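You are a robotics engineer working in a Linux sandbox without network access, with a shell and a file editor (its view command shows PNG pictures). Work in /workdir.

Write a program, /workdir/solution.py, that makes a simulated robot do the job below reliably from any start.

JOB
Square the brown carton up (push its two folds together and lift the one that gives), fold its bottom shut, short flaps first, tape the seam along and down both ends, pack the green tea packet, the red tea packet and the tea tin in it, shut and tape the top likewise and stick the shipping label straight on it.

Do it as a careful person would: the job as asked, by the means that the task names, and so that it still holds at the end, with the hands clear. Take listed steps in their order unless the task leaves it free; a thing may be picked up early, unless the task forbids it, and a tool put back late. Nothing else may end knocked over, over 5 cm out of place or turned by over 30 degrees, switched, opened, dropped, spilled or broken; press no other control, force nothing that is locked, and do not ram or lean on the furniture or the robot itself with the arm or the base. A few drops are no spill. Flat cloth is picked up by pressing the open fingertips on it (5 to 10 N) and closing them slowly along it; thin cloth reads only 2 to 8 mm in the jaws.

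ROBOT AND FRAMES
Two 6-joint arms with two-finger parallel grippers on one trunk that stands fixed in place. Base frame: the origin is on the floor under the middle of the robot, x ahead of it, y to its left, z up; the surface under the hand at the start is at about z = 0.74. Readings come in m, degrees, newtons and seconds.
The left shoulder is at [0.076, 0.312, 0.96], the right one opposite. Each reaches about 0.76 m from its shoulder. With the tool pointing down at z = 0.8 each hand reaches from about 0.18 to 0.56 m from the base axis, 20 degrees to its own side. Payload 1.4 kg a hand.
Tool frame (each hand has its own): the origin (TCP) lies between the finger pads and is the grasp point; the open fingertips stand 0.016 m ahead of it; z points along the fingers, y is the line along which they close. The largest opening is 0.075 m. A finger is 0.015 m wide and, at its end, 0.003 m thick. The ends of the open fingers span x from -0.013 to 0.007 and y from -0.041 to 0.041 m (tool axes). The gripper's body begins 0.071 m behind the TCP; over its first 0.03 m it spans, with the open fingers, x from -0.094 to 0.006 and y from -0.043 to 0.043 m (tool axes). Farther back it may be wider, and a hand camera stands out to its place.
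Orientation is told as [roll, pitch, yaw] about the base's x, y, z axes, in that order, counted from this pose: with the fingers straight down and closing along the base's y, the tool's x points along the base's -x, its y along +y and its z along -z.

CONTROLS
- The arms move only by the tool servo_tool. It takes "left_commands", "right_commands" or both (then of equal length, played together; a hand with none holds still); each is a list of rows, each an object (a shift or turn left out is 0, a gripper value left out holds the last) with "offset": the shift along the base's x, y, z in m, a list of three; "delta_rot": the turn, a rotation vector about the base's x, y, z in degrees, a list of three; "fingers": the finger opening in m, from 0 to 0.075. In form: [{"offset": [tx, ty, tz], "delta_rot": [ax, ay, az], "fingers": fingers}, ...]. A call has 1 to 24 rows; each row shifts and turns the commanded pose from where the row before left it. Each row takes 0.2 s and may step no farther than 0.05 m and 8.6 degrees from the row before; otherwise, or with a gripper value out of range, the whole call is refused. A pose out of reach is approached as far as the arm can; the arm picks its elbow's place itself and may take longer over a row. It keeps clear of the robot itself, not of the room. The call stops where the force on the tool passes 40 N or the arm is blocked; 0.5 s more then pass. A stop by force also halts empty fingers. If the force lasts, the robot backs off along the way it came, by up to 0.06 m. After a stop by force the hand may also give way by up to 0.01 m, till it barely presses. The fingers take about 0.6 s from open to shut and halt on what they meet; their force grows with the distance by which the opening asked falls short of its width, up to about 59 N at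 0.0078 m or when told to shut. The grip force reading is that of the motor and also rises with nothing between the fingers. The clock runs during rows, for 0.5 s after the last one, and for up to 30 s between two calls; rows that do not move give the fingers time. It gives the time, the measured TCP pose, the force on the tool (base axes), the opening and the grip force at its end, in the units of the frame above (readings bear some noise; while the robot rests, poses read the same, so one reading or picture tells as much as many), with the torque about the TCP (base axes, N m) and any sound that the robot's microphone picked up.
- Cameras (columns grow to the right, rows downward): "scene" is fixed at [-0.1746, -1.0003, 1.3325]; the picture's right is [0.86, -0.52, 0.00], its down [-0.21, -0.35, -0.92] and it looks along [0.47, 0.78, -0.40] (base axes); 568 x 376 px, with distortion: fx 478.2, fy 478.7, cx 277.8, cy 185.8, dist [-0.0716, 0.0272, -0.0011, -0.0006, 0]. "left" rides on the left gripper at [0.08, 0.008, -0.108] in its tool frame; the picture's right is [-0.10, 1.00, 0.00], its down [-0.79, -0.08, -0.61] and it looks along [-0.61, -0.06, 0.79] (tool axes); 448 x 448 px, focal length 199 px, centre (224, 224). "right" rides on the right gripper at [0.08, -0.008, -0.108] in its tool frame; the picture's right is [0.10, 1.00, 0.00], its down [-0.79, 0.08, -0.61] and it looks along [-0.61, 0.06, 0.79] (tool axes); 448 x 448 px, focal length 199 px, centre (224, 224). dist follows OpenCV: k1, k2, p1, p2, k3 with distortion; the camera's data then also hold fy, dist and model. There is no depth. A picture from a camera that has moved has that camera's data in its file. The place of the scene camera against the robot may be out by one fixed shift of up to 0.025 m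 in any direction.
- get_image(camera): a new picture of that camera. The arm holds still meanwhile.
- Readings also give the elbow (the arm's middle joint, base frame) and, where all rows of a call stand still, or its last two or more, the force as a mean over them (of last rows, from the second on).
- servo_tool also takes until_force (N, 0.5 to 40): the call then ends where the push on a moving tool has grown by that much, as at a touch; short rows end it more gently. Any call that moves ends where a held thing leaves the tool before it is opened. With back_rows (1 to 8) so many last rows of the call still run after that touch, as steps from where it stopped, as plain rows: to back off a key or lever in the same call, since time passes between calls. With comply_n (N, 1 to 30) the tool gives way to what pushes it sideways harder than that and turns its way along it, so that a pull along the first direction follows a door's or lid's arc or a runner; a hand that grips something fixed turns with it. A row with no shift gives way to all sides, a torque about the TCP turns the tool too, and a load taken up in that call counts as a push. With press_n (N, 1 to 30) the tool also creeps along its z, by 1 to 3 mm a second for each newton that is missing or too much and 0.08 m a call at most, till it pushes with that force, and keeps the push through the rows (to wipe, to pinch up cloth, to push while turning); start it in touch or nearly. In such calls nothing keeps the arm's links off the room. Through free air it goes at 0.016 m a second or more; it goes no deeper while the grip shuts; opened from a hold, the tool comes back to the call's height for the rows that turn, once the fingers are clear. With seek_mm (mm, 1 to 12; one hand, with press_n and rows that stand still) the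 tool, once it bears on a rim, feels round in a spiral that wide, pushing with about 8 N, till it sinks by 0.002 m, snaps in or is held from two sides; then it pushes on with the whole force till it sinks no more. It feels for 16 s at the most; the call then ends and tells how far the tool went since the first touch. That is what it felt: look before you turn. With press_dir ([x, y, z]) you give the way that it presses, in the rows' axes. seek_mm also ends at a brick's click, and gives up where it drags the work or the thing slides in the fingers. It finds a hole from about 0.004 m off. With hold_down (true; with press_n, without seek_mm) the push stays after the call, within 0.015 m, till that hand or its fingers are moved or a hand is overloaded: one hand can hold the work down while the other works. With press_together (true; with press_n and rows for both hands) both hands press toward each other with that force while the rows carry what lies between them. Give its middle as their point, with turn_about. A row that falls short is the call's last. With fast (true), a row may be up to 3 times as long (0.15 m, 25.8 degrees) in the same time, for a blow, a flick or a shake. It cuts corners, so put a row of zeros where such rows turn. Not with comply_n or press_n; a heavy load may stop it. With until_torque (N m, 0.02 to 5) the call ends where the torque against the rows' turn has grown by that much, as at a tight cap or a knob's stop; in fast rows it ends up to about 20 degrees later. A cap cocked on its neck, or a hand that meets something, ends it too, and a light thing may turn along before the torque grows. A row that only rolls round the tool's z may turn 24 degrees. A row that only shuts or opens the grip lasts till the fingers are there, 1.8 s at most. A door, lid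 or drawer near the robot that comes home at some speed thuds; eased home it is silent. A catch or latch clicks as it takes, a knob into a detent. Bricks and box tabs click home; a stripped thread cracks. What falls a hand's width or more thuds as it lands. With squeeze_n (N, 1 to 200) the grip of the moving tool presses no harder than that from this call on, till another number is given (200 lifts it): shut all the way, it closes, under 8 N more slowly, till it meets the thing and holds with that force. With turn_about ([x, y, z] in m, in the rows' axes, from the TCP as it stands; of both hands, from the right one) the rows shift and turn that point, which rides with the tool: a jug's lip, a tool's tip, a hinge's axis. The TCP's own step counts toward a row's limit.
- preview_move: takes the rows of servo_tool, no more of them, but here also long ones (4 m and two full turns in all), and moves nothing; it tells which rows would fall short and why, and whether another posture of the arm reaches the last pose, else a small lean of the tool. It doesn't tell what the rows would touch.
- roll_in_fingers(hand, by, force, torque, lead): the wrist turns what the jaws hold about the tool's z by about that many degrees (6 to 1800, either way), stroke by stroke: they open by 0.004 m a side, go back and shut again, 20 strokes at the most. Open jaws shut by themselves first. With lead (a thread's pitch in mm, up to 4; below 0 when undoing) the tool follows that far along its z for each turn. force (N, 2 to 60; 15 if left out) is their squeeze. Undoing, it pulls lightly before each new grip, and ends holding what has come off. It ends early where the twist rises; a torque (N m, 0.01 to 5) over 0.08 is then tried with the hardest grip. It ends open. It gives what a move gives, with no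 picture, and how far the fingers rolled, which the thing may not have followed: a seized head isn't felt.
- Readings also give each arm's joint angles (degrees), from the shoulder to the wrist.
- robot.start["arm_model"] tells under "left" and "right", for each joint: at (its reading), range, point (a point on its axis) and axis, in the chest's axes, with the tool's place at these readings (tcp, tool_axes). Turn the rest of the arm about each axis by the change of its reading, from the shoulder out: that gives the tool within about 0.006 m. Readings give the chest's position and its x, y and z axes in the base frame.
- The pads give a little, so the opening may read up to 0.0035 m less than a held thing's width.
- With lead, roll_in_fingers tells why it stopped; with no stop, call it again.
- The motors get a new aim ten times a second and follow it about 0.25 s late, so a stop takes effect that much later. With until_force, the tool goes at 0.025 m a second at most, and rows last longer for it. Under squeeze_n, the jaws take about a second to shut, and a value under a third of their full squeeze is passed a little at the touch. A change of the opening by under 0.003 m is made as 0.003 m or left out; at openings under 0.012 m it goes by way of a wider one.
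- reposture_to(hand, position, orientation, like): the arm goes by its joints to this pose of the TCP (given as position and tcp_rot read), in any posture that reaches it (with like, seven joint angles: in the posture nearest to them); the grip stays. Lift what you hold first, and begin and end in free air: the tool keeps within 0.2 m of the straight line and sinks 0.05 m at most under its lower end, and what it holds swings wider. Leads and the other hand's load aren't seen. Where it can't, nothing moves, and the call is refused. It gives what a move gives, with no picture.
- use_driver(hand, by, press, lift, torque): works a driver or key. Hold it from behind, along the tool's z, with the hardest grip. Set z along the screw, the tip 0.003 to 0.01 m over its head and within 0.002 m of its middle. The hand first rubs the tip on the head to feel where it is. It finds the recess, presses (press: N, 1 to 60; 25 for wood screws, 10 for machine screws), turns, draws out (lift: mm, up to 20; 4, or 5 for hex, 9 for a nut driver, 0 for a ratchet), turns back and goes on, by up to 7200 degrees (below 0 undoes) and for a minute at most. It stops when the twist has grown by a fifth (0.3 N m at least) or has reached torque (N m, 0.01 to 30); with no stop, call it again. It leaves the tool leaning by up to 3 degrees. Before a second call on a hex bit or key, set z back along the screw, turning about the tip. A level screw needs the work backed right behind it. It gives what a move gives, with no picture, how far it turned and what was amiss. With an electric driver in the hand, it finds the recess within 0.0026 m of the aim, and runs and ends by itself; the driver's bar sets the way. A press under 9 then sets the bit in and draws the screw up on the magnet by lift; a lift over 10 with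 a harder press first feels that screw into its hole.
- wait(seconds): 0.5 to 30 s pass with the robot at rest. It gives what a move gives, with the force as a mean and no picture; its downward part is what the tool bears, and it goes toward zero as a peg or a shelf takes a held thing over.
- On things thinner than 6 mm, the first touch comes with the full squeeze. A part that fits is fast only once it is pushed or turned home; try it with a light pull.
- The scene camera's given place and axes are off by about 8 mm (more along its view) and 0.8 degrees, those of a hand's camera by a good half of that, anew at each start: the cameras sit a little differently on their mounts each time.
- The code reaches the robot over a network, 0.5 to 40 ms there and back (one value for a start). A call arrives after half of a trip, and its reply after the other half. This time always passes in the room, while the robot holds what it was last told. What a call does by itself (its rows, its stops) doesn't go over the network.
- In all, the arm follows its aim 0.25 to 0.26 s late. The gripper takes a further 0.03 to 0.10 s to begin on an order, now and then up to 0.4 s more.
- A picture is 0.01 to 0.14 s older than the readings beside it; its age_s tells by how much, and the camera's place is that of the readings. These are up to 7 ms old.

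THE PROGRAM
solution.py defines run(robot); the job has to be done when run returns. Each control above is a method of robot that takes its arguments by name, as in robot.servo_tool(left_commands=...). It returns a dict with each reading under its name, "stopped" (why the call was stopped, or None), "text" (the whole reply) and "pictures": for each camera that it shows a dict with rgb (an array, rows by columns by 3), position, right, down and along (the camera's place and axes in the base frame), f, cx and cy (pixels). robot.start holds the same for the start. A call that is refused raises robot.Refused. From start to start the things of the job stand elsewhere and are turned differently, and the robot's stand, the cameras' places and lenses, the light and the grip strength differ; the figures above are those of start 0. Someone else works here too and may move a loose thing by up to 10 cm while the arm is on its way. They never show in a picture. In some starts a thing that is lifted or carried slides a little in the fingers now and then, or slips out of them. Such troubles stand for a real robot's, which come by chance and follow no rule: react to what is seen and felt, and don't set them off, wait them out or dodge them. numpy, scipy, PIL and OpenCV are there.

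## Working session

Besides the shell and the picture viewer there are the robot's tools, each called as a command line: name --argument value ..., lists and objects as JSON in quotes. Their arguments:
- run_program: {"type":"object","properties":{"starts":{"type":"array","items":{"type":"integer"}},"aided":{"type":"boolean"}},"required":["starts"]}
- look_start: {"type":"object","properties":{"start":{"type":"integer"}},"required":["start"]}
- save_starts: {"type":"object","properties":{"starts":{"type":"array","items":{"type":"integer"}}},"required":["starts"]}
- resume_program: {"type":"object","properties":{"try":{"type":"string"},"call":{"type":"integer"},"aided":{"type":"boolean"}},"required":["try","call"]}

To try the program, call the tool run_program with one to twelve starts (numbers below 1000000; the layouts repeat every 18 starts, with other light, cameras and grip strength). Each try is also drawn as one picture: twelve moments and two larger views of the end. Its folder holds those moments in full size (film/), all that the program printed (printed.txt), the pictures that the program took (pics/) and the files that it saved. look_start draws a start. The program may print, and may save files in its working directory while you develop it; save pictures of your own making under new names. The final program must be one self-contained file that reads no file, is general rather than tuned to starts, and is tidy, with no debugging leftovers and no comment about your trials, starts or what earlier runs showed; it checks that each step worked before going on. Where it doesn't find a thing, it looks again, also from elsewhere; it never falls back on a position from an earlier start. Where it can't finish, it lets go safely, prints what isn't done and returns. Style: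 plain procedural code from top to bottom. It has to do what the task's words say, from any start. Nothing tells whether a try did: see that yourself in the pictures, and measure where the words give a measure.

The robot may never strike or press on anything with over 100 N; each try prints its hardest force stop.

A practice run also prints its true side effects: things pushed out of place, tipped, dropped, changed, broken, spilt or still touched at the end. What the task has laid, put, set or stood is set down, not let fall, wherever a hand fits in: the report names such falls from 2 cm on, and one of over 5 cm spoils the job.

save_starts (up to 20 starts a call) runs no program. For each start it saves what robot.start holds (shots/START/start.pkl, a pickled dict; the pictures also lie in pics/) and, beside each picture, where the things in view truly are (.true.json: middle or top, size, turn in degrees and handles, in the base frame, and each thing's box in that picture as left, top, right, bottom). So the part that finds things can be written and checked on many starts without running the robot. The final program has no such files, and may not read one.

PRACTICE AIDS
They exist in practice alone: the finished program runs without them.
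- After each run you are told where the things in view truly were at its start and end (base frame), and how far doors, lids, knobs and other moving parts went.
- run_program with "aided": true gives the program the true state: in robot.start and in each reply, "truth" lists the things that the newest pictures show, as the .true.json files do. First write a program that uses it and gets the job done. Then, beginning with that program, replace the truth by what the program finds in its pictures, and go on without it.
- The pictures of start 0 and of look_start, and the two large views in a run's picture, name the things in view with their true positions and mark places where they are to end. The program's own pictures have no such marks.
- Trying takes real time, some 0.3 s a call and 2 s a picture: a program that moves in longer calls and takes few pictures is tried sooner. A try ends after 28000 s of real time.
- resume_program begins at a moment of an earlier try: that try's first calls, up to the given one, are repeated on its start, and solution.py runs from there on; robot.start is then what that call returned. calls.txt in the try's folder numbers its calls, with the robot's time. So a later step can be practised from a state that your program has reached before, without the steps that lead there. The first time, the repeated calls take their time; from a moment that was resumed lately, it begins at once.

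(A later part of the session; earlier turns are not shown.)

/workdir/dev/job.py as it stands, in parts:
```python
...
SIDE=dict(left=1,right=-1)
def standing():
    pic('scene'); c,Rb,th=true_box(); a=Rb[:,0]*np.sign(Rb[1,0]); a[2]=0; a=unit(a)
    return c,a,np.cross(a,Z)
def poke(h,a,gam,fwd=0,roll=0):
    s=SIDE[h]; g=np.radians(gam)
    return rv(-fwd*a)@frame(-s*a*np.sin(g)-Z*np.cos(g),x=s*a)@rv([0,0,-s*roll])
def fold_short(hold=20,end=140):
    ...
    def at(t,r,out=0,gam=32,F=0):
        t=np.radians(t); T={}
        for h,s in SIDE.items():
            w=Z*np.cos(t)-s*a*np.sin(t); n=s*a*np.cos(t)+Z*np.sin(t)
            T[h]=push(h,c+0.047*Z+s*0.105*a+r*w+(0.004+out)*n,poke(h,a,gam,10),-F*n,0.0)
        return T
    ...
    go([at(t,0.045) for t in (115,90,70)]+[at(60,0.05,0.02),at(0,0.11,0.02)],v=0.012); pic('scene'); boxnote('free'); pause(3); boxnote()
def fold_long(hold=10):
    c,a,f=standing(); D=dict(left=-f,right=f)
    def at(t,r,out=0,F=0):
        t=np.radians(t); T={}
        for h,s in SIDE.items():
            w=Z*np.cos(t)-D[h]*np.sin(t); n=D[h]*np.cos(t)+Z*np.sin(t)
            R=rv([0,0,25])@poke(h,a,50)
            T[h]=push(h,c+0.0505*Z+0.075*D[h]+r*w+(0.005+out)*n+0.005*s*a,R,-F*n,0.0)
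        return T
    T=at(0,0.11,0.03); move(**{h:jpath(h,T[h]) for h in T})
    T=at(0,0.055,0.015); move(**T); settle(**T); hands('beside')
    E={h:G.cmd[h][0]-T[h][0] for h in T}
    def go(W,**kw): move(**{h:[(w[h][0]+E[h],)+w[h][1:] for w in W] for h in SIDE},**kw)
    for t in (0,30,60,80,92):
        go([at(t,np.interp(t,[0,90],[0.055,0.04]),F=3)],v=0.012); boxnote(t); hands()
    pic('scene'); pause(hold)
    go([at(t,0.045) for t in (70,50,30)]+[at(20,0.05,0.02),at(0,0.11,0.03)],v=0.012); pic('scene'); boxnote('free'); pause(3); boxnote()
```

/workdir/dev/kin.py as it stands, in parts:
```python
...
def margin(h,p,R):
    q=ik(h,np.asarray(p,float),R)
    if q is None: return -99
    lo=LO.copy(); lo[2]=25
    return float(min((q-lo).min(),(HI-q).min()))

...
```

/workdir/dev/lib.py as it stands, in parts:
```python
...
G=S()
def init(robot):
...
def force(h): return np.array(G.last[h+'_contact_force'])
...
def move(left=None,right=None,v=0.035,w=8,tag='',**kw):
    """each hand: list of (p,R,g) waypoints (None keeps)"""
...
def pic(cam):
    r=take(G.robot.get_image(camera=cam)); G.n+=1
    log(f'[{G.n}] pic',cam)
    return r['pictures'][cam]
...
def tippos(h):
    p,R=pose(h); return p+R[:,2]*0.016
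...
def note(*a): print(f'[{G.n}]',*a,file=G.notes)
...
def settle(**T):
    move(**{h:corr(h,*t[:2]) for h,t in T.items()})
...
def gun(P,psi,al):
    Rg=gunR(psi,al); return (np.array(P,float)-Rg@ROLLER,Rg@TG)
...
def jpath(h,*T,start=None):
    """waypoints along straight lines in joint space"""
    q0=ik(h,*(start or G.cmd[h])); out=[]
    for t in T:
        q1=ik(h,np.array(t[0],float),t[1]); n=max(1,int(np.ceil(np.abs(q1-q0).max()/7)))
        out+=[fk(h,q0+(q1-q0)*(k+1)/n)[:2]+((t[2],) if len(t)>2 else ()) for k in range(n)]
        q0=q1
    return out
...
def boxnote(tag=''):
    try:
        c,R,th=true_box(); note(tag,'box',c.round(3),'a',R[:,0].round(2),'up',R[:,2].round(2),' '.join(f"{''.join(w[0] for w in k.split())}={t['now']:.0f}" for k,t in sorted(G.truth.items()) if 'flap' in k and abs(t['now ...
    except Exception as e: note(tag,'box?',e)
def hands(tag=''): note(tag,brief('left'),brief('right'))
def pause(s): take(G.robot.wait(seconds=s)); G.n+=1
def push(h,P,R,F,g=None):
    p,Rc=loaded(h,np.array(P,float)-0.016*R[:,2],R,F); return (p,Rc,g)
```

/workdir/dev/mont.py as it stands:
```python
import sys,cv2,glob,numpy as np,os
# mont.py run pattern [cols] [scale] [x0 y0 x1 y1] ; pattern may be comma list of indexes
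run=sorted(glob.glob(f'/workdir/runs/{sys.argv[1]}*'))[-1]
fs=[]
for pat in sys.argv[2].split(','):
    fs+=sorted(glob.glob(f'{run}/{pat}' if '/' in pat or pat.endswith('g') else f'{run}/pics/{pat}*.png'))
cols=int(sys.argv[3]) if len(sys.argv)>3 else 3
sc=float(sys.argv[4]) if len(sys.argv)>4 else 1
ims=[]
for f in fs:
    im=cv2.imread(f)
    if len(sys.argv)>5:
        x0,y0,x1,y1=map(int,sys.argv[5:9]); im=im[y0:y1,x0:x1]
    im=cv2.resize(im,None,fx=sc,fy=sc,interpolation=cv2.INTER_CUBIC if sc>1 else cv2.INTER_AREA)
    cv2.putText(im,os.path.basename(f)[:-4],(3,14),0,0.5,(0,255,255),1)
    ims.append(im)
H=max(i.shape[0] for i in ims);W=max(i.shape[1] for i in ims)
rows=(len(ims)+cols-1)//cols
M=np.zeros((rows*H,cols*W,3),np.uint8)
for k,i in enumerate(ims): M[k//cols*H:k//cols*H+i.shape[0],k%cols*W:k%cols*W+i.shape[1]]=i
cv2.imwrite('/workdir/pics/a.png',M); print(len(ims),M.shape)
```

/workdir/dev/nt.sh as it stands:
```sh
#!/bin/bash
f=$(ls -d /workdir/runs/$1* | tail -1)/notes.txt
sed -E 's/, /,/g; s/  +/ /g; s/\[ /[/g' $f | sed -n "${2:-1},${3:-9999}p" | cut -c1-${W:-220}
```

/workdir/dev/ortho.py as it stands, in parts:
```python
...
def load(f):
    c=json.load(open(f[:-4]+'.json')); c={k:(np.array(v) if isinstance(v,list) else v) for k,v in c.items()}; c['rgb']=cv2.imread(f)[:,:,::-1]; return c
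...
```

```bash
cd /workdir; python3 - <<'E'
import json,glob,numpy as np
for k in range(18):
    T={}
    for f in glob.glob(f'shots/{k}/pics/*.true.json'):
        d=json.load(open(f)); d=d if isinstance(d,list) else d.get('things',d)
        for t in d: T[t['name']]=t
    g=lambda n:(np.round(T[n]['centre'][:2],3).tolist(),T[n].get('yaw')) if n in T else None
    print(k,'carton',g('brown carton'),'tin',g('tea tin'),'label',g('shipping label'),'gun',g('red tape gun'))
E
python3 - <<'E'
import cv2,numpy as np
ims=[cv2.resize(cv2.imread(f'/workdir/shots/{k}/pics/000_scene.png'),(568,376)) for k in (4,9,11,14,2,7)]
cv2.imwrite('/workdir/pics/a.png',np.vstack([np.hstack(ims[:3]),np.hstack(ims[3:])]))
E
```

```text
0 carton ([0.43, -0.141], -91.0) tin ([0.378, 0.165], -91.0) label ([0.548, 0.162], -91.0) gun None
1 carton ([0.429, -0.195], -76.0) tin ([0.346, 0.065], -90.0) label ([0.516, 0.065], -90.0) gun None
2 carton ([0.4, -0.09], -75.0) tin ([0.346, 0.165], -90.0) label ([0.516, 0.165], -90.0) gun None
3 carton ([0.398, -0.2], -82.0) tin ([0.346, 0.065], -90.0) label ([0.516, 0.065], -90.0) gun None
4 carton None tin ([0.472, -0.04], -87.0) label ([0.642, -0.032], -87.0) gun None
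5 carton None tin ([0.38, 0.151], -90.0) label ([0.55, 0.151], -90.0) gun None
6 carton ([0.396, -0.252], -99.0) tin ([0.334, 0.011], -89.0) label ([0.504, 0.015], -89.0) gun None
7 carton ([0.418, -0.145], -108.0) tin ([0.29, 0.116], -90.0) label ([0.46, 0.116], -90.0) gun None
8 carton None tin ([0.396, 0.165], -90.0) label ([0.566, 0.165], -90.0) gun None
9 carton None tin ([0.617, 0.036], 82.0) label ([0.449, 0.06], 82.0) gun None
10 carton None tin ([0.328, 0.111], -93.0) label ([0.497, 0.101], -93.0) gun None
11 carton None tin ([0.43, 0.111], -88.0) label ([0.6, 0.116], -88.0) gun None
12 carton None tin ([0.325, 0.06], -86.0) label ([0.495, 0.07], -86.0) gun None
13 carton ([0.376, -0.195], -90.0) tin ([0.296, 0.065], -90.0) label ([0.466, 0.065], -90.0) gun None
14 carton None tin ([0.441, 0.101], -92.0) label ([0.611, 0.095], -92.0) gun None
15 carton ([0.422, -0.164], -79.0) tin ([0.323, 0.117], -91.0) label ([0.493, 0.115], -91.0) gun None
16 carton ([0.395, -0.126], -86.0) tin ([0.332, 0.164], -87.0) label ([0.502, 0.174], -87.0) gun None
17 carton ([0.445, -0.109], -101.0) tin ([0.33, 0.165], -95.0) label ([0.499, 0.149], -95.0) gun None
```

View /workdir/pics/a.png

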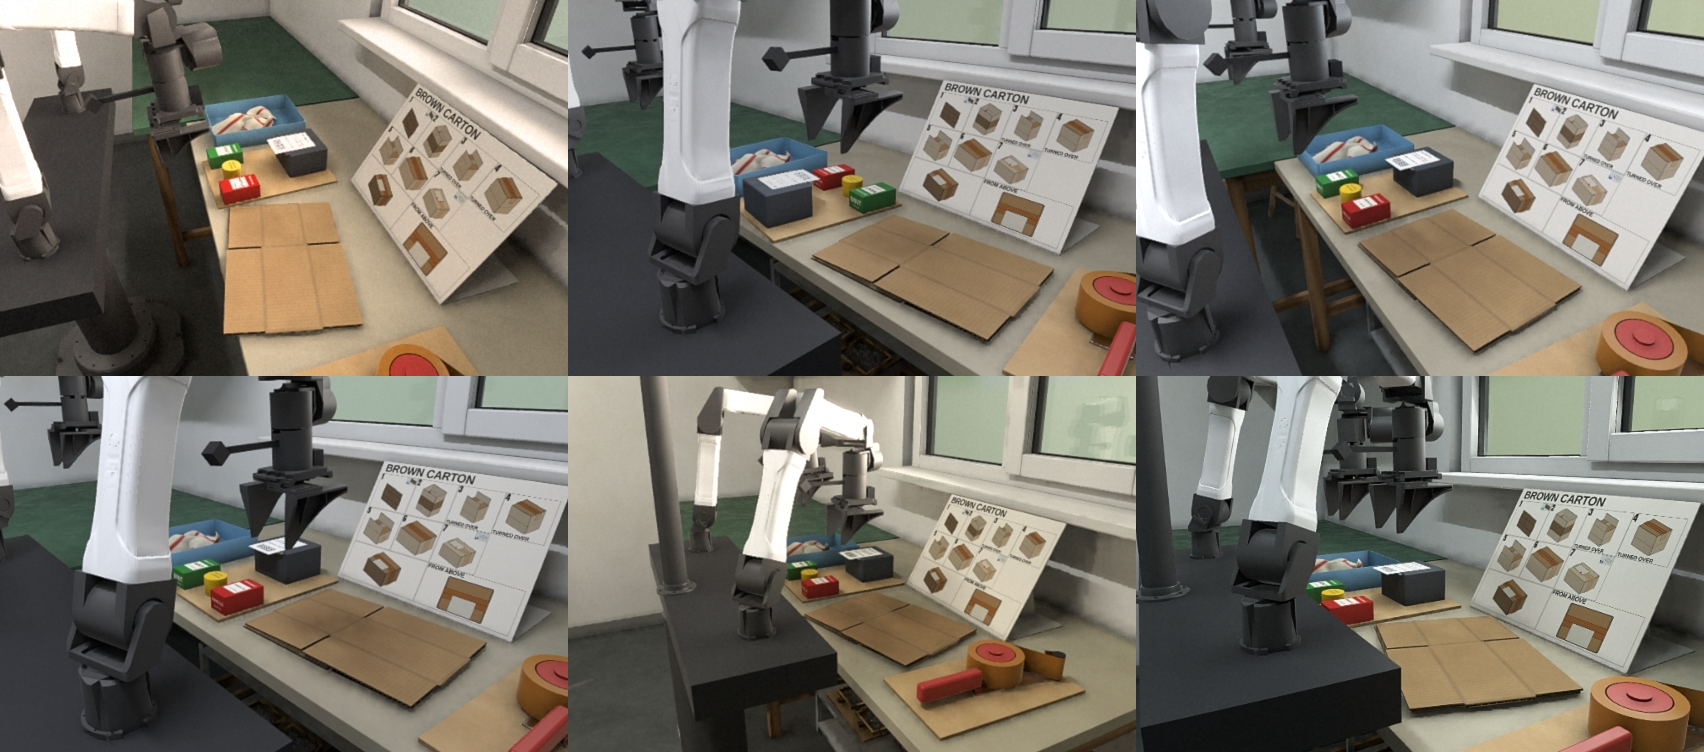

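```bash
cd /workdir; sed -i 's/poke(h,a,gam,10),-F/poke(h,a,gam,20,10),-F/; s/R=rv(\[0,0,25\])@poke(h,a,50)/R=poke(h,a,50,25,30)/' dev/job.py
cat > solution.py <<'E'
import sys; sys.path.insert(0,'/workdir/dev')
from job import *
def run(robot):
    init(robot)
    fold_short()
    fold_long()
E
```

```text
(no output)
```

resume_program --try "022_start0" --call 70 --aided true

```text
start 0: the program ran to its end; ended at 230 s after 29 calls; force stops 0; side effects: none; picture: runs/023_start0/film.png
truly, at the start (base frame, m): brown carton middle [0.43, -0.141, 0.742], turned -91.0 degrees; tea packet middle [0.379, 0.246, 0.768], turned -91.0 degrees; brown carton inside top [0.385, -0.141, 0.818], turned -91.0 degrees; tea packet middle [0.376, 0.084, 0.768], turned -91.0 degrees; tea tin middle [0.378, 0.165, 0.768], turned -91.0 degrees; shipping label middle [0.548, 0.162, 0.823], turned -91.0 degrees; brown carton left bottom flap middle [0.345, -0.11, 0.748], turned to 0.0 degrees (shut 90.0, open 0.0); brown carton front bottom flap middle [0.341, -0.14, 0.742], turned to 0.0 degrees (shut 90.0, open 0.0); brown carton left wall middle [0.43, -0.111, 0.748], turned to 2.0 degrees (shut 90.0, open 0.0); brown carton back bottom flap middle [0.339, -0.29, 0.751], turned to 0.0 degrees (shut 90.0, open 0.0); brown carton left top flap middle [0.515, -0.112, 0.748], turned to 0.0 degrees (shut 90.0, open 0.0); brown carton back wall middle [0.427, -0.291, 0.751], turned to 178.0 degrees (shut 90.0, open 0.0); brown carton right bottom flap middle [0.342, -0.32, 0.744], turned to -0.0 degrees (shut 90.0, open 0.0); brown carton front top flap middle [0.519, -0.143, 0.742], turned to 0.0 degrees (shut 90.0, open 0.0); brown carton right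 wall middle [0.427, -0.321, 0.744], turned to 2.0 degrees (shut 90.0, open 0.0); brown carton back top flap middle [0.516, -0.292, 0.751], turned to 0.0 degrees (shut 90.0, open 0.0)
truly, at the end (base frame, m): brown carton middle [0.385, -0.181, 0.866], turned -96.0 degrees; tea packet middle [0.379, 0.246, 0.768], turned -91.0 degrees; brown carton inside top [0.462, -0.188, 0.911], turned -96.0 degrees; tea packet middle [0.377, 0.084, 0.768], turned -91.0 degrees; tea tin middle [0.378, 0.165, 0.768], turned -91.0 degrees; shipping label middle [0.548, 0.162, 0.823], turned -91.0 degrees; brown carton back bottom flap middle [0.512, -0.196, 0.944], turned to 44.2 degrees (shut 90.0, open 0.0); brown carton front bottom flap middle [0.389, -0.181, 0.955], turned to 5.6 degrees (shut 90.0, open 0.0); brown carton right bottom flap middle [0.456, -0.258, 0.915], turned to 87.4 degrees (shut 90.0, open 0.0); brown carton left bottom flap middle [0.468, -0.121, 0.914], turned to 88.8 degrees (shut 90.0, open 0.0); brown carton back wall middle [0.538, -0.199, 0.866], turned to 91.1 degrees (shut 90.0, open 0.0); brown carton right wall middle [0.451, -0.296, 0.866], turned to 88.9 degrees (shut 90.0, open 0.0); brown carton left wall middle [0.472, -0.083, 0.866], turned to 88.9 degrees (shut 90.0, open 0.0); brown carton front top flap middle [0.385, -0.181, 0.778], turned to -0.7 degrees (shut 90.0, open 0.0); brown carton back top flap middle [0.532, -0.198, 0.777], turned to 8.1 degrees (shut 90.0, open 0.0); brown carton right top flap middle [0.451, -0.296, 0.781], turned to 0.0 degrees (shut 90.0, open 0.0)
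truly, parts that move: brown carton left bottom flap turns from 90 (shut) to 0 (open) degrees: 0 at the start, 0 to 147 on the way, 88.8 at the end; brown carton front bottom flap turns from 90 (shut) to 0 (open) degrees: 0 at the start, 0 to 18.1 on the way, 5.6 at the end; brown carton left wall turns from 90 (shut) to 0 (open) degrees: 2 at the start, 2 to 92.6 on the way, 88.9 at the end; brown carton back bottom flap turns from 90 (shut) to 0 (open) degrees: 0 at the start, 0 to 84.5 on the way, 44.2 at the end; brown carton left top flap turns from 90 (shut) to 0 (open) degrees: 0 at the start, 0 to 0 on the way, -0 at the end; brown carton back wall turns from 90 (shut) to 0 (open) degrees: 178 at the start, 87.4 to 178 on the way, 91.1 at the end; brown carton right bottom flap turns from 90 (shut) to 0 (open) degrees: -0 at the start, -0 to 137.1 on the way, 87.4 at the end; brown carton front top flap turns from 90 (shut) to 0 (open) degrees: 0 at the start, -10.3 to 1.2 on the way, -0.7 at the end
```

```bash
cd /workdir; dev/nt.sh 023 | sed -E 's/r=\[[^]]*\]//g'; python3 dev/mont.py 023 '*_scene' 3 1.5 150 0 500 300
```

```text
[0] resumed /workdir/runs/022_start0/rec.jsonl
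[4] beside l tip=[0.421 -0.057 0.971]  F=[2 -1 3] r tip=[0.424 -0.3048 0.9688]  F=[-2 1 -1]
[5] 0 box [0.423 -0.182 0.866] a [0. 1. 0.] up [-0. 0. -1.] ftf=1 lbf=6 rbf=5 th 87.8
[5] l tip=[0.4268 -0.0791 0.9729]  F=[-4 5 -2] r tip=[0.4247 -0.2893 0.9689]  F=[1 -2 1]
[6] 30 box [0.423 -0.182 0.866] a [0. 1. 0.] up [-0. 0. -1.] ftf=1 lbf=18 rbf=25 th 87.8
[6] l tip=[0.4277 -0.0898 0.9586]  F=[-4 10 0] r tip=[0.4266 -0.2692 0.9615]  F=[4 -6 3]
[7] 60 box [0.423 -0.182 0.866] a [0. 1. 0.] up [-0. 0. -1.] ftf=1 lbf=54 rbf=53 th 87.5
[7] l tip=[0.427 -0.1119 0.9419]  F=[-3 8 2] r tip=[0.4272 -0.2488 0.9456]  F=[1 -4 4]
[8] 90 box [0.423 -0.182 0.866] a [0. 1. 0.] up [-0. 0. -1.] ftf=1 lbf=96 rbf=86 th 87.5
[8] l tip=[0.4266 -0.1195 0.9201]  F=[0 3 7] r tip=[0.4275 -0.2394 0.9229]  F=[0 -2 6]
[9] 115 box [0.423 -0.182 0.866] a [0. 1. 0.] up [-0. 0. -1.] ftf=1 lbf=117 rbf=113 th 87.5
[9] l tip=[0.4293 -0.1269 0.9032]  F=[0 -3 3] r tip=[0.4243 -0.2412 0.9013]  F=[-1 2 5]
[10] 140 box [0.423 -0.182 0.866] a [0. 1. 0.] up [-0. 0. -1.] ftf=1 lbf=147 rbf=136 th 87.5
[10] l tip=[0.4252 -0.114 0.8822]  F=[4 -6 2] r tip=[0.4248 -0.2521 0.8859]  F=[-1 2 3]
[14] free box [0.423 -0.182 0.866] a [0. 1. 0.] up [-0. 0. -1.] ftf=1 lbf=89 rbf=83 th 87.5
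[15] box [0.423 -0.182 0.866] a [0. 1. 0.] up [-0. 0. -1.] ftf=1 lbf=89 rbf=83 th 87.5
[19] beside l tip=[0.3274 -0.1793 0.9714]  F=[2 -3 2] r tip=[0.519 -0.1874 0.9712]  F=[5 -2 1]
[20] 0 box [0.418 -0.184 0.866] a [0.11 0.99 0. ] up [-0. 0. -1.] bbf=9 fbf=6 ftf=1 lbf=89 rbf=83 th 91.9
[20] l tip=[0.3445 -0.1802 0.9758]  F=[-6 6 -2] r tip=[0.5076 -0.1866 0.9732]  F=[8 -2 2]
[21] 30 box [0.424 -0.186 0.866] a [0.11 0.99 -0. ] up [-0. -0. -1.] bbf=30 btf=2 fbf=18 ftf=-2 lbf=89 rbf=83 th 90.7
[21] l tip=[0.3614 -0.1836 0.9687]  F=[-10 6 3] r tip=[0.4866 -0.1887 0.9651]  F=[8 -2 2]
[22] 60 box [0.435 -0.188 0.866] a [0.12 0.99 0. ] up [-0. 0. -1.] bbf=42 btf=10 fbf=15 ftf=-4 lbf=89 rbf=85 th 91.4
[22] l tip=[0.3648 -0.1867 0.9478]  F=[-11 3 4] r tip=[0.4852 -0.1878 0.9562]  F=[7 -3 8]
[23] 80 box [0.445 -0.19 0.865] a [0.08 1. 0. ] up [-0.01 0. -1. ] bbf=72 btf=15 fbf=17 ftf=-8 lbf=89 rbf=88 th 90.4
[23] l tip=[0.3755 -0.1905 0.9447]  F=[-6 2 15] r tip=[0.4752 -0.188 0.9381]  F=[4 0 6]
[24] 92 box [0.457 -0.191 0.864] a [0.03 1. -0. ] up [-0.02 -0. -1. ] bbf=83 btf=19 fbf=16 ftf=-10 lbf=89 rbf=89 th 88.3
[24] l tip=[0.3857 -0.1926 0.9441]  F=[-5 4 18] r tip=[0.4678 -0.1877 0.929 ]  F=[2 0 6]
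[28] free box [0.462 -0.19 0.866] a [0.1 1. -0. ] up [-0. 0. -1.] bbf=44 btf=8 fbf=6 lbf=89 rbf=87 th 88.9
[29] box [0.462 -0.19 0.866] a [0.1 1. -0. ] up [-0. 0. -1.] bbf=44 btf=8 fbf=6 lbf=89 rbf=87 th 88.9
6 (900, 1575, 3)
```

View /workdir/pics/a.png

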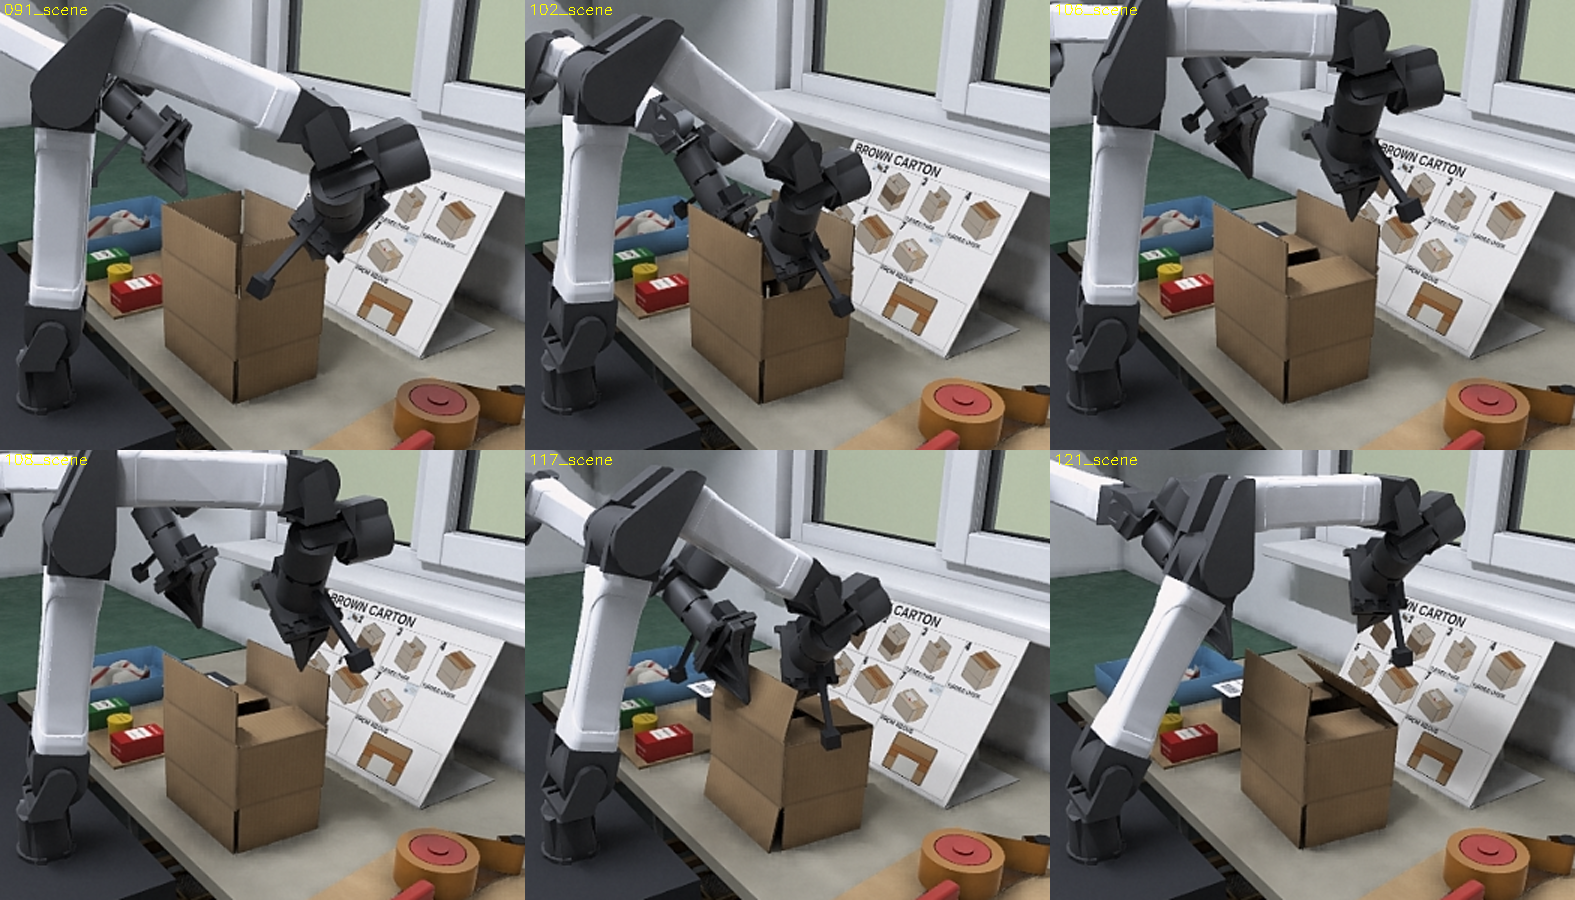

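```bash
cd /workdir; python3 - <<'E'
s=open('dev/job.py').read()
s=s[:s.index("def fold_long")]
s+='''def fold_long(hold=10):
    c,a,f=standing(); D=dict(left=-f,right=f); R={h:poke(h,a,50,25,30) for h in SIDE}
    def pt(h,t,r,out=0):
        t=np.radians(t); w=Z*np.cos(t)-D[h]*np.sin(t); n=D[h]*np.cos(t)+Z*np.sin(t)
        return c+0.0505*Z+0.075*D[h]+r*w+(0.005+out)*n+0.003*SIDE[h]*a,n
    def at(t,r,out=0,F=0): return {h:push(h,pt(h,t,r,out)[0],R[h],-F*pt(h,t,r,out)[1],0.0) for h in SIDE}
    T=at(0,0.11,0.03); move(**{h:jpath(h,T[h]) for h in T})
    T=at(0,0.06,0.015); move(**T); settle(**T); hands('beside')
    E={h:G.cmd[h][0]-T[h][0] for h in T}
    def go(W,**kw): move(**{h:[(w[h][0]+E[h],)+w[h][1:] for w in W] for h in SIDE},**kw)
    for t in (0,12,24,36,48,60,72,84,91):
        r=np.interp(t,[0,50,90],[0.06,0.06,0.052])
        go([at(t,r,F=np.interp(t,[0,45],[1.5,6]))],v=0.012); boxnote(t)
        e={h:pt(h,t,r)[0]-tippos(h) for h in SIDE}; note((e['left']*1000).round(),(e['right']*1000).round(),force('left'),force('right'))
        for h in SIDE: E[h]=E[h]+0.6*e[h]
    pic('scene'); pause(hold)
    go([at(t,0.055,F=2) for t in (70,50,30)]+[at(20,0.055,0.02),at(0,0.11,0.03)],v=0.012); pic('scene'); boxnote('free'); pause(3); boxnote()
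'''
open('dev/job.py','w').write(s)
s=open('dev/lib.py').read()
s=s.replace("""note(tag,'box',c.round(3),'a',R[:,0].round(2),'up',R[:,2].round(2),""","""note(tag,'box',c.round(3),'yaw %.0f'%np.degrees(np.arctan2(-R[0,0],R[1,0])),'up',R[:,2].round(2) if abs(R[2,2])<0.9995 else '',""")
open('dev/lib.py','w').write(s)
E
cat > solution.py <<'E'
import sys; sys.path.insert(0,'/workdir/dev')
from job import *
def run(robot):
    init(robot)
    fold_long()
E
```

```text
(no output)
```

resume_program --try "023_start0" --call 85 --aided true

```text
start 0: the program ran to its end; ended at 233 s after 18 calls; force stops 0; side effects: none; picture: runs/024_start0/film.png
truly, at the start (base frame, m): brown carton middle [0.43, -0.141, 0.742], turned -91.0 degrees; tea packet middle [0.379, 0.246, 0.768], turned -91.0 degrees; brown carton inside top [0.385, -0.141, 0.818], turned -91.0 degrees; tea packet middle [0.376, 0.084, 0.768], turned -91.0 degrees; tea tin middle [0.378, 0.165, 0.768], turned -91.0 degrees; shipping label middle [0.548, 0.162, 0.823], turned -91.0 degrees; brown carton left bottom flap middle [0.345, -0.11, 0.748], turned to 0.0 degrees (shut 90.0, open 0.0); brown carton front bottom flap middle [0.341, -0.14, 0.742], turned to 0.0 degrees (shut 90.0, open 0.0); brown carton left wall middle [0.43, -0.111, 0.748], turned to 2.0 degrees (shut 90.0, open 0.0); brown carton back bottom flap middle [0.339, -0.29, 0.751], turned to 0.0 degrees (shut 90.0, open 0.0); brown carton left top flap middle [0.515, -0.112, 0.748], turned to 0.0 degrees (shut 90.0, open 0.0); brown carton back wall middle [0.427, -0.291, 0.751], turned to 178.0 degrees (shut 90.0, open 0.0); brown carton right bottom flap middle [0.342, -0.32, 0.744], turned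 to -0.0 degrees (shut 90.0, open 0.0); brown carton front top flap middle [0.519, -0.143, 0.742], turned to 0.0 degrees (shut 90.0, open 0.0); brown carton right wall middle [0.427, -0.321, 0.744], turned to 2.0 degrees (shut 90.0, open 0.0); brown carton back top flap middle [0.516, -0.292, 0.751], turned to 0.0 degrees (shut 90.0, open 0.0)
truly, at the end (base frame, m): brown carton middle [0.347, -0.176, 0.866], turned -98.0 degrees; tea packet middle [0.379, 0.246, 0.768], turned -91.0 degrees; tea packet middle [0.377, 0.084, 0.768], turned -91.0 degrees; tea tin middle [0.378, 0.165, 0.768], turned -91.0 degrees; shipping label middle [0.548, 0.162, 0.823], turned -91.0 degrees; brown carton front bottom flap middle [0.377, -0.181, 0.94], turned to 53.1 degrees (shut 90.0, open 0.0); brown carton back bottom flap middle [0.469, -0.194, 0.94], turned to 52.9 degrees (shut 90.0, open 0.0); brown carton left bottom flap middle [0.433, -0.12, 0.914], turned to 89.1 degrees (shut 90.0, open 0.0); brown carton back wall middle [0.499, -0.199, 0.866], turned to 90.1 degrees (shut 90.0, open 0.0); brown carton right bottom flap middle [0.413, -0.256, 0.915], turned to 87.2 degrees (shut 90.0, open 0.0); brown carton left wall middle [0.439, -0.082, 0.866], turned to 89.9 degrees (shut 90.0, open 0.0); brown carton right wall middle [0.408, -0.293, 0.866], turned to 89.9 degrees (shut 90.0, open 0.0); brown carton front top flap middle [0.348, -0.176, 0.778], turned to 1.2 degrees (shut 90.0, open 0.0); brown carton back top flap middle [0.499, -0.199, 0.778], turned to -0.2 degrees (shut 90.0, open 0.0); brown carton left top flap middle [0.439, -0.082, 0.782], turned to -0.0 degrees (shut 90.0, open 0.0); brown carton right top flap middle [0.407, -0.293, 0.782], turned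 to 0.0 degrees (shut 90.0, open 0.0)
truly, parts that move: brown carton left bottom flap turns from 90 (shut) to 0 (open) degrees: 0 at the start, 0 to 147 on the way, 89.1 at the end; brown carton front bottom flap turns from 90 (shut) to 0 (open) degrees: 0 at the start, 0 to 90.3 on the way, 53.1 at the end; brown carton left wall turns from 90 (shut) to 0 (open) degrees: 2 at the start, 2 to 90.5 on the way, 89.9 at the end; brown carton back bottom flap turns from 90 (shut) to 0 (open) degrees: 0 at the start, 0 to 90.3 on the way, 52.9 at the end; brown carton left top flap turns from 90 (shut) to 0 (open) degrees: 0 at the start, 0 to 0 on the way, -0 at the end; brown carton back wall turns from 90 (shut) to 0 (open) degrees: 178 at the start, 89.5 to 178 on the way, 90.1 at the end; brown carton right bottom flap turns from 90 (shut) to 0 (open) degrees: -0 at the start, -0 to 137.1 on the way, 87.2 at the end; brown carton front top flap turns from 90 (shut) to 0 (open) degrees: 0 at the start, -1.4 to 1.2 on the way, 1.2 at the end
```

```bash
cd /workdir; dev/nt.sh 024 | sed -E 's/r=\[[^]]*\]//g'; python3 dev/mont.py 024 '*_scene' 3 1.5 150 0 500 300;  tail -2 runs/024_start0/calls.txt
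```

```text
[0] resumed None
[4] beside l tip=[0.3283 -0.1796 0.9781]  F=[0 0 1] r tip=[0.5192 -0.1845 0.9754]  F=[4 0 0]
[5] 0 box [0.418 -0.182 0.866] yaw -3 up bbf=7 fbf=5 ftf=1 lbf=89 rbf=83 th 89.8
[5] [-0. 4. -5.] [-6. -2. -2.] [-5.4 2.9 -1.6] [7.1 -0.2 1.8]
[6] 12 box [0.419 -0.184 0.866] yaw -6 up bbf=15 fbf=12 ftf=1 lbf=89 rbf=83 th 89.3
[6] [2. 3. -4.] [-5. 2. -2.] [-6.2 3.8 1.8] [8.4 -0.7 2.4]
[7] 24 box [0.423 -0.185 0.866] yaw -7 up bbf=29 fbf=20 lbf=89 rbf=83 th 90.5
[7] [3. 3. -3.] [-2. -0. 1.] [-8. 3.2 3.1] [8.9 -2. 1.2]
[8] 36 box [0.426 -0.188 0.866] yaw -8 up bbf=32 fbf=23 ftf=-1 lbf=89 rbf=84 th 90.5
[8] [7. 4. -5.] [-12. 3. -3.] [-11.1 6.4 11.2] [11.8 0.3 3.7]
[9] 48 box [0.423 -0.187 0.866] yaw -9 up bbf=61 fbf=61 ftf=1 lbf=89 rbf=88 th 89.9
[9] [-10. -2. 3.] [9. 1. 5.] [-5.9 3.9 3.4] [5.9 -2. 3.2]
[10] 60 box [0.423 -0.187 0.866] yaw -9 up bbf=70 fbf=72 ftf=1 lbf=89 rbf=88 th 89.9
[10] [-8. -5. 2.] [12. -2. 2.] [-1. 0.5 5.4] [2.7 -0.3 4.6]
[11] 72 box [0.423 -0.187 0.866] yaw -9 up bbf=78 fbf=84 ftf=1 lbf=89 rbf=89 th 89.9
[11] [-2. -2. 3.] [7. -1. 2.] [-1.9 1.5 5.2] [2.1 -0.1 4.5]
[12] 84 box [0.423 -0.187 0.866] yaw -9 up bbf=85 fbf=90 ftf=1 lbf=90 rbf=90 th 89.9
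[12] [-2. 3. -3.] [1. 1. -1.] [-1.7 2.4 5.4] [0.2 0.6 5.3]
[13] 91 box [0.423 -0.187 0.866] yaw -9 up bbf=90 fbf=90 ftf=1 lbf=90 rbf=90 th 89.9
[13] [-3. 7. -8.] [-0. -1. -2.] [1.9 -1.8 9.6] [0. 0.2 7. ]
[17] free box [0.423 -0.187 0.866] yaw -8 up bbf=53 fbf=53 ftf=1 lbf=89 rbf=87 th 89.9
[18] box [0.423 -0.187 0.866] yaw -8 up bbf=53 fbf=53 ftf=1 lbf=89 rbf=87 th 89.9
3 (450, 1575, 3)
102 229.5 s get_image
103 233.1 s wait
```

View /workdir/pics/a.png

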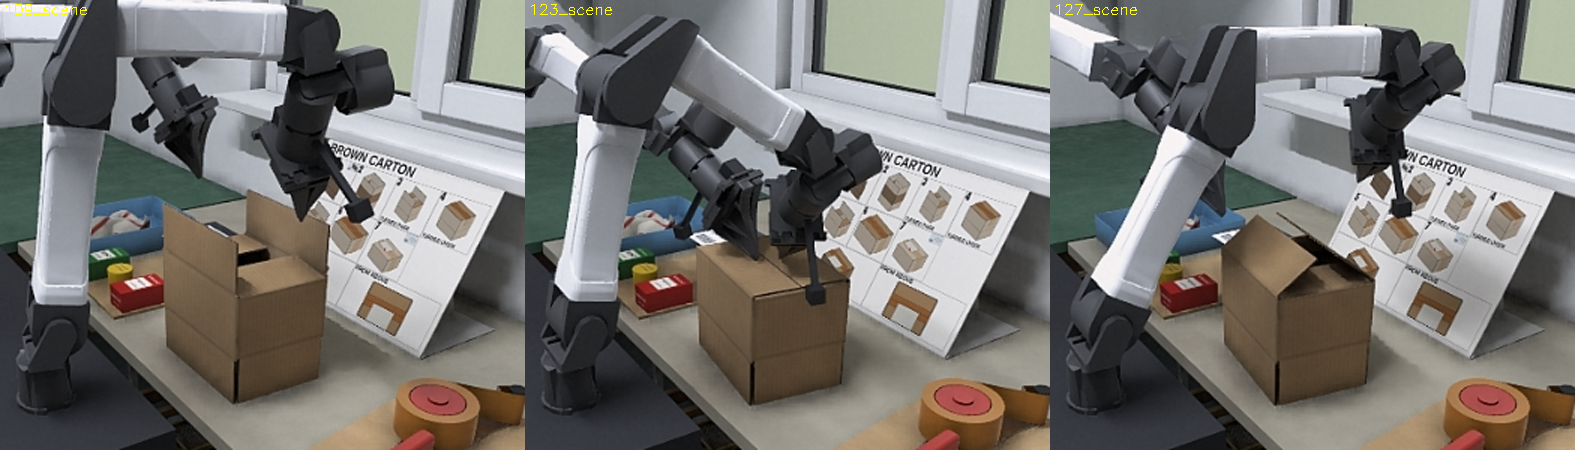

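```bash
cd /workdir; cat runs/014_start0/solution.py; cat runs/017_start0/solution.py; dev/nt.sh 014 | head -20
```

```text
import sys; sys.path.insert(0,'/workdir/dev')
from lib import *
def run(robot):
    init(robot)
    P=np.array([0.48,-0.32,0.80]); t=rv([0,0,120])@[1,0,0]
    move(right=jpath('right',gun(P+[0,0,0.1],120,60),gun(P,120,35))); note(gunstate())
    settle(right=gun(P,120,35)); note(gunstate()); pic('right'); pic('scene')
    l=look('left',[0.46,-0.26,0.76],[0.55,-0.65,-0.5],x=[0,0,-1],dist=0.33); note(ik('left',*l))
    move(left=jpath('left',l)); pic('left')
    touch('right',[0,0,-0.06],5); note('touch',gunstate()); pic('left')
    move(right=rel('right',[0,0,-0.008])); note(gunstate())
    for k in range(5):
        move(right=rel('right',t*0.025),v=0.008); note(gunstate(),carton())
    pic('left'); pic('scene')
    move(right=rel('right',[0,0,0.03]),v=0.008); note('lift',gunstate(),carton())
    pic('left'); pic('scene')
import sys; sys.path.insert(0,'/workdir/dev')
from lib import *
def run(robot):
    init(robot)
    psi=100; t=rv([0,0,psi])@[1,0,0]
    for al,P0,Fs in ((70,[0.47,-0.34,0.79],(6,15)),(40,[0.5,-0.3,0.79],(6,12)),(115,[0.45,-0.3,0.79],(6,10))):
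        P=np.array(P0); lean=0
        move(right=jpath('right',gunF(P,psi,al,lean=lean))); note(gunstate())
        P[2]=0.764
        for F in Fs:
            for k in range(3):
                move(right=gunF(P,psi,al,[0,0,-F],lean),v=0.008)
                lean+=0.8*(G.truth['red tape gun']['tilt']-90)
            note(al,F,lean,gunstate())
            P=P+t*0.04
            r=move(right=gunF(P,psi,al,[0,0,-F],lean),v=0.008); note(F,gunstate(),carton()); pic('scene')
        move(right=rel('right',[0,0,0.06]))
[0] resumed None
[3] roller=[0.4573 -0.3163 0.783 ] al=37.7 lean=6.1 F=[-0.3 0.1 -0.5] g=0.0218 T=[0.429,-0.236,0.904],-64.0,84
[4] roller=[0.4731 -0.3263 0.7945] al=35.1 lean=1.5 F=[0.1 0.3 -0.6] g=0.0218 T=[0.435,-0.243,0.912],-60.0,89
[6] [-57.8636 22.666 112.7809 -14.7731 96.9787 -4.122 ]
[9] !! out of range right [0.4049 -0.1926 0.9064] [-82.3654 -32.0997 98.3349] [31.4095 19.8417 168.1028 -91.1136 71.125 -55.451 ]
```

```bash
cd /workdir; python3 dev/mont.py 012 '019_left,025_left' 2 3 100 0 330 170 && cp pics/a.png pics/b.png; python3 dev/mont.py 003 '*_right' 3 1.2; python3 - <<'E'
import cv2,numpy as np
a=cv2.imread('/workdir/pics/a.png');b=cv2.imread('/workdir/pics/b.png')
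W=max(a.shape[1],b.shape[1])
p=lambda i:np.pad(i,((0,0),(0,W-i.shape[1]),(0,0)))
cv2.imwrite('/workdir/pics/a.png',np.vstack([p(b),p(a)]))
E
```

```text
2 (510, 1380, 3)
5 (1076, 1614, 3)
```

View /workdir/pics/a.png

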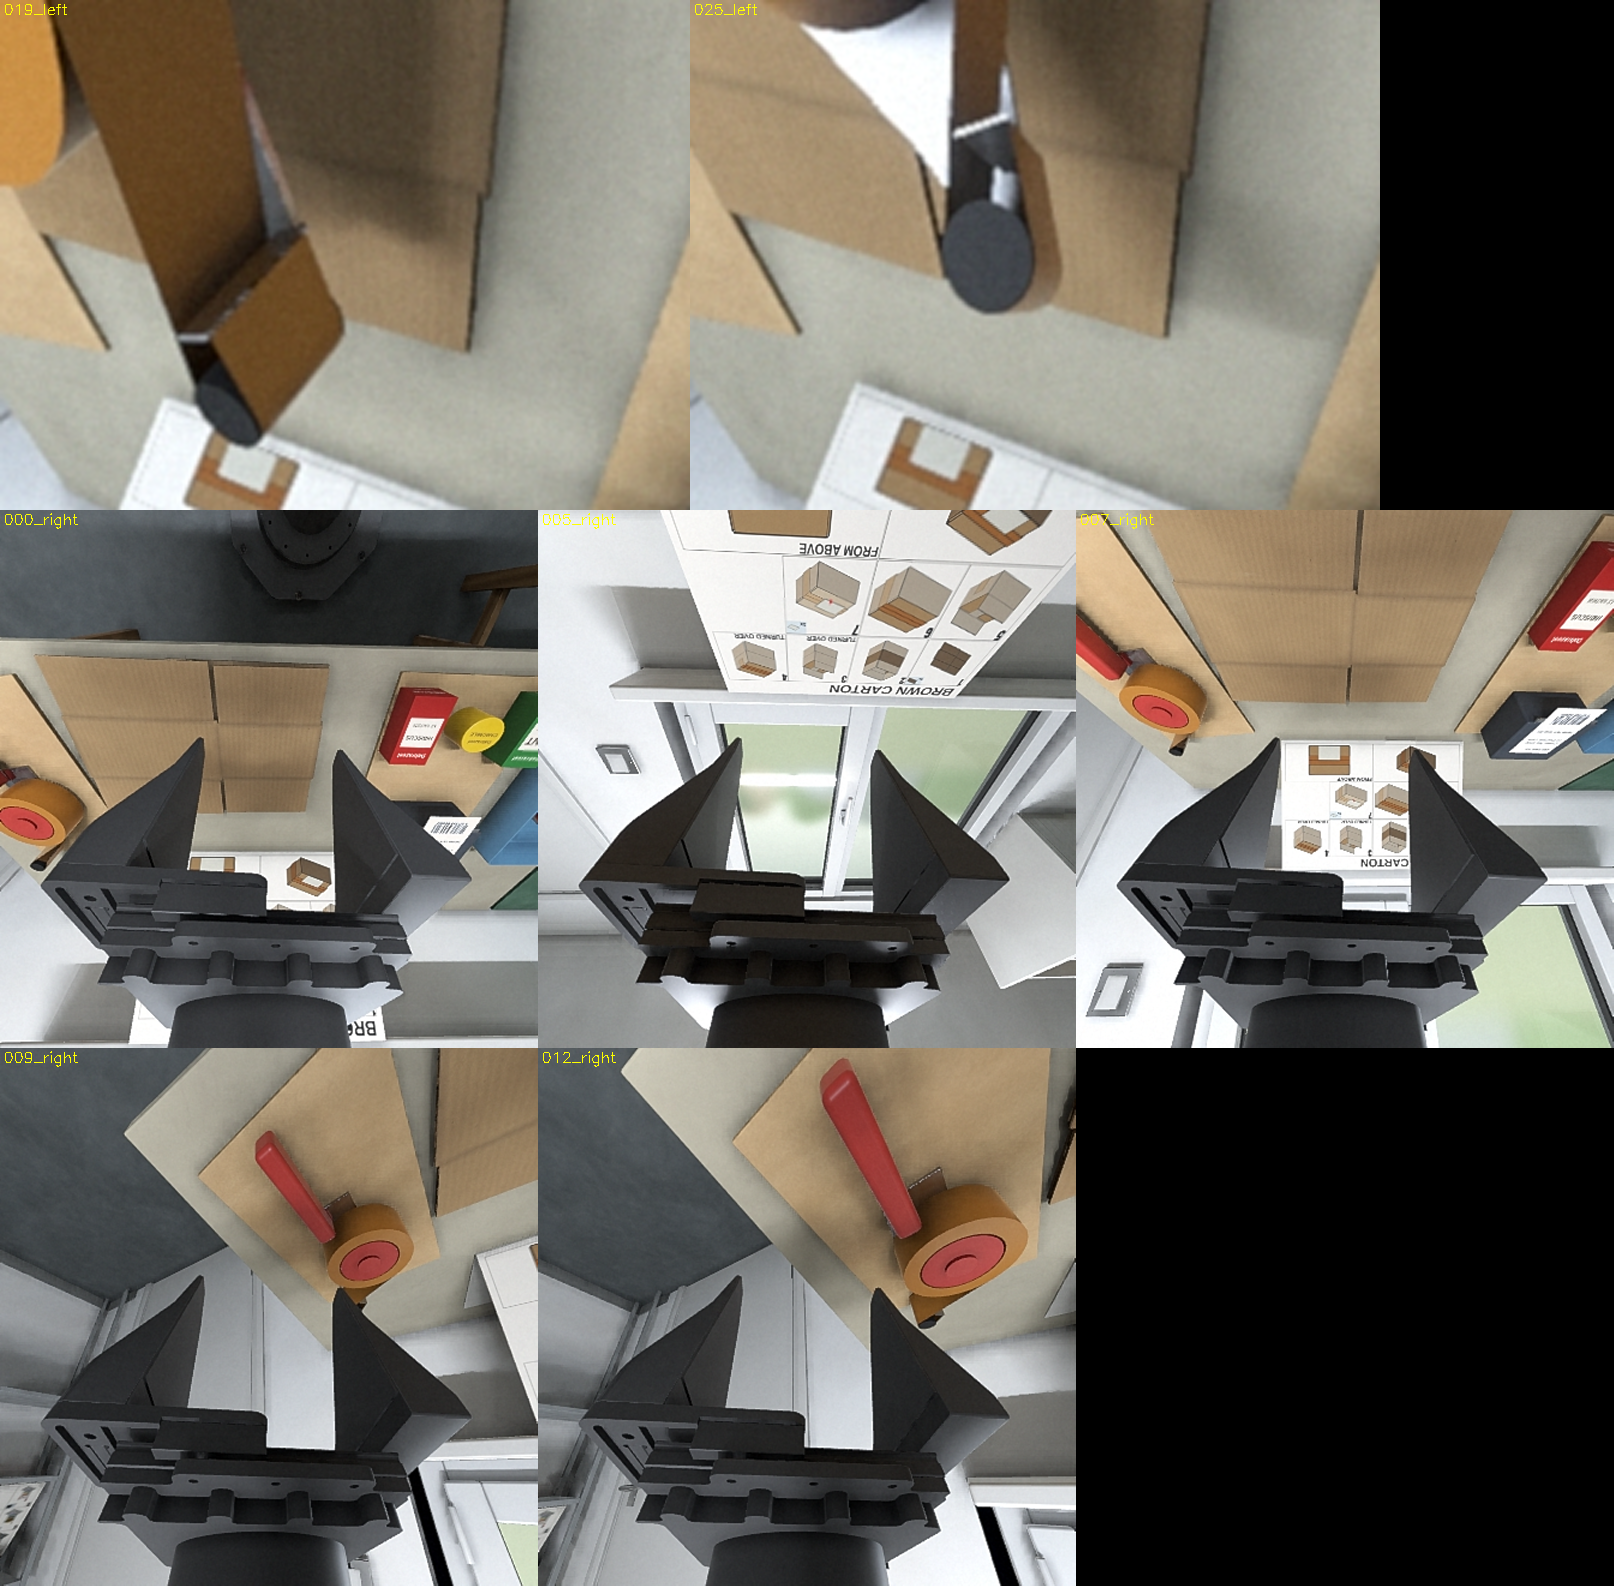

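```bash
cd /workdir; cat runs/013_start0/solution.py; dev/nt.sh 013 | head; cat > /tmp/t.py <<'E'
import sys; sys.path.insert(0,'/workdir/dev')
from job import *
c=np.array([0.42,-0.18,0.866])
for psi in (82,90,100,115,130):
    t=rv([0,0,psi])@X
    print(psi)
    for s,z in ((-0.12,0.87),(-0.11,0.93),(0,0.932),(0.11,0.93),(0.12,0.87)):
        P=c+s*t; P[2]=z
        print('  ',s,z,[round(margin('right',*gun(P,psi,al))) for al in (20,30,40,50,60,70,80,90,100)])
E
python3 /tmp/t.py
```

```text
import sys; sys.path.insert(0,'/workdir/dev')
from lib import *
def run(robot):
    init(robot)
    yaw=11; ux=rv([0,0,yaw])@[1,0,0]
    H=np.array([0.409,-0.537,0.775])+0.025*ux
    R=rv([0,0,30])@TG
    move(right=[(H+[0,0,0.13],rot([0,-10,-60])),(H+[0,0,0.13],R,0.075)]); pic('right'); pic('scene')
    move(right=(H,R)); settle(right=(H,R)); pic('right')
    move(right=(None,None,0.0)); move(right=(None,None,0.0)); note(gunstate())
    pic('right')
    move(right=rel('right',[0,0,0.12]),v=0.02); note(gunstate()); pic('right'); pic('scene')
    P=np.array([0.47,-0.30,0.80]); t=rv([0,0,120])@[1,0,0]
    path=[(np.array([0.40,-0.48,0.98]),rv([0,0,70])@R),gun(P+[0,0,0.08],120,60),gun(P,120,35)]
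    for x in path: note(ik('right',*x).round())
    move(right=path); note(gunstate()); pic('right'); pic('scene')
    print(G.truth.get('red tape gun'))
[9] roller=[0.6454 -0.467 0.7752] al=-179.8 lean=88.8 F=[-0.5 1.4 3. ] g=0.0218 T=[0.495,-0.498,0.777],24.0,1
[11] roller=[0.6409 -0.4712 0.8758] al=113.0 lean=87.8 F=[0.8 0.6 -5.9] g=0.0218 T=[0.489,-0.5,0.88],25.0,4
[13] [-38. 55. 31. 111. 104. 40.]
[13] [10. -25. 128. 6. 98. -35.]
[13] [39. -9. 161. -48. 64. -51.]
[15] roller=[0.3966 -0.1637 0.74 ] al=128.6 lean=43.7 F=[-0.4 -2.4 8. ] g=0.0211 T=[0.357,-0.301,0.818],97.0,35
82
   -0.12 0.87 [11, 16, 22, 30, 40, 51, 49, 47, 45]
   -0.11 0.93 [10, 15, 21, 29, 38, 50, 59, 60, 60]
   0 0.932 [6, 10, 15, 21, 28, 36, 46, 58, 61]
   0.11 0.93 [-99, -99, -99, -99, 13, 28, 35, 43, 53]
   0.12 0.87 [-99, -99, -99, 0, 22, 27, 34, 42, 51]
90
   -0.12 0.87 [17, 22, 29, 38, 50, 50, 50, 50, 50]
   -0.11 0.93 [16, 21, 28, 37, 48, 62, 62, 62, 64]
   0 0.932 [9, 14, 19, 26, 34, 43, 55, 62, 62]
   0.11 0.93 [-99, -99, -7, 20, 26, 33, 41, 51, 63]
   0.12 0.87 [-99, -99, 14, 19, 25, 32, 40, 50, 54]
100
   -0.12 0.87 [25, 31, 40, 44, 47, 50, 53, 55, 53]
   -0.11 0.93 [24, 30, 38, 49, 62, 65, 64, 63, 55]
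   0 0.932 [14, 19, 25, 33, 43, 55, 62, 63, 64]
   0.11 0.93 [8, 13, 18, 24, 31, 40, 50, 62, 65]
   0.12 0.87 [8, 12, 18, 24, 30, 39, 49, 58, 51]
115
   -0.12 0.87 [24, 28, 33, 39, 46, 52, 59, 51, 42]
   -0.11 0.93 [33, 39, 46, 53, 60, 67, 63, 52, 43]
   0 0.932 [23, 29, 37, 47, 60, 66, 63, 63, 57]
   0.11 0.93 [13, 18, 25, 32, 41, 53, 63, 64, 64]
   0.12 0.87 [13, 18, 24, 31, 40, 51, 55, 52, 49]
130
   -0.12 0.87 [13, 20, 29, 38, 48, 57, 47, 39, 32]
   -0.11 0.93 [22, 31, 41, 51, 61, 59, 48, 40, 33]
   0 0.932 [31, 37, 44, 51, 57, 64, 61, 52, 41]
   0.11 0.93 [18, 24, 32, 42, 55, 63, 62, 61, 57]
   0.12 0.87 [18, 23, 31, 41, 47, 48, 49, 50, 51]
```

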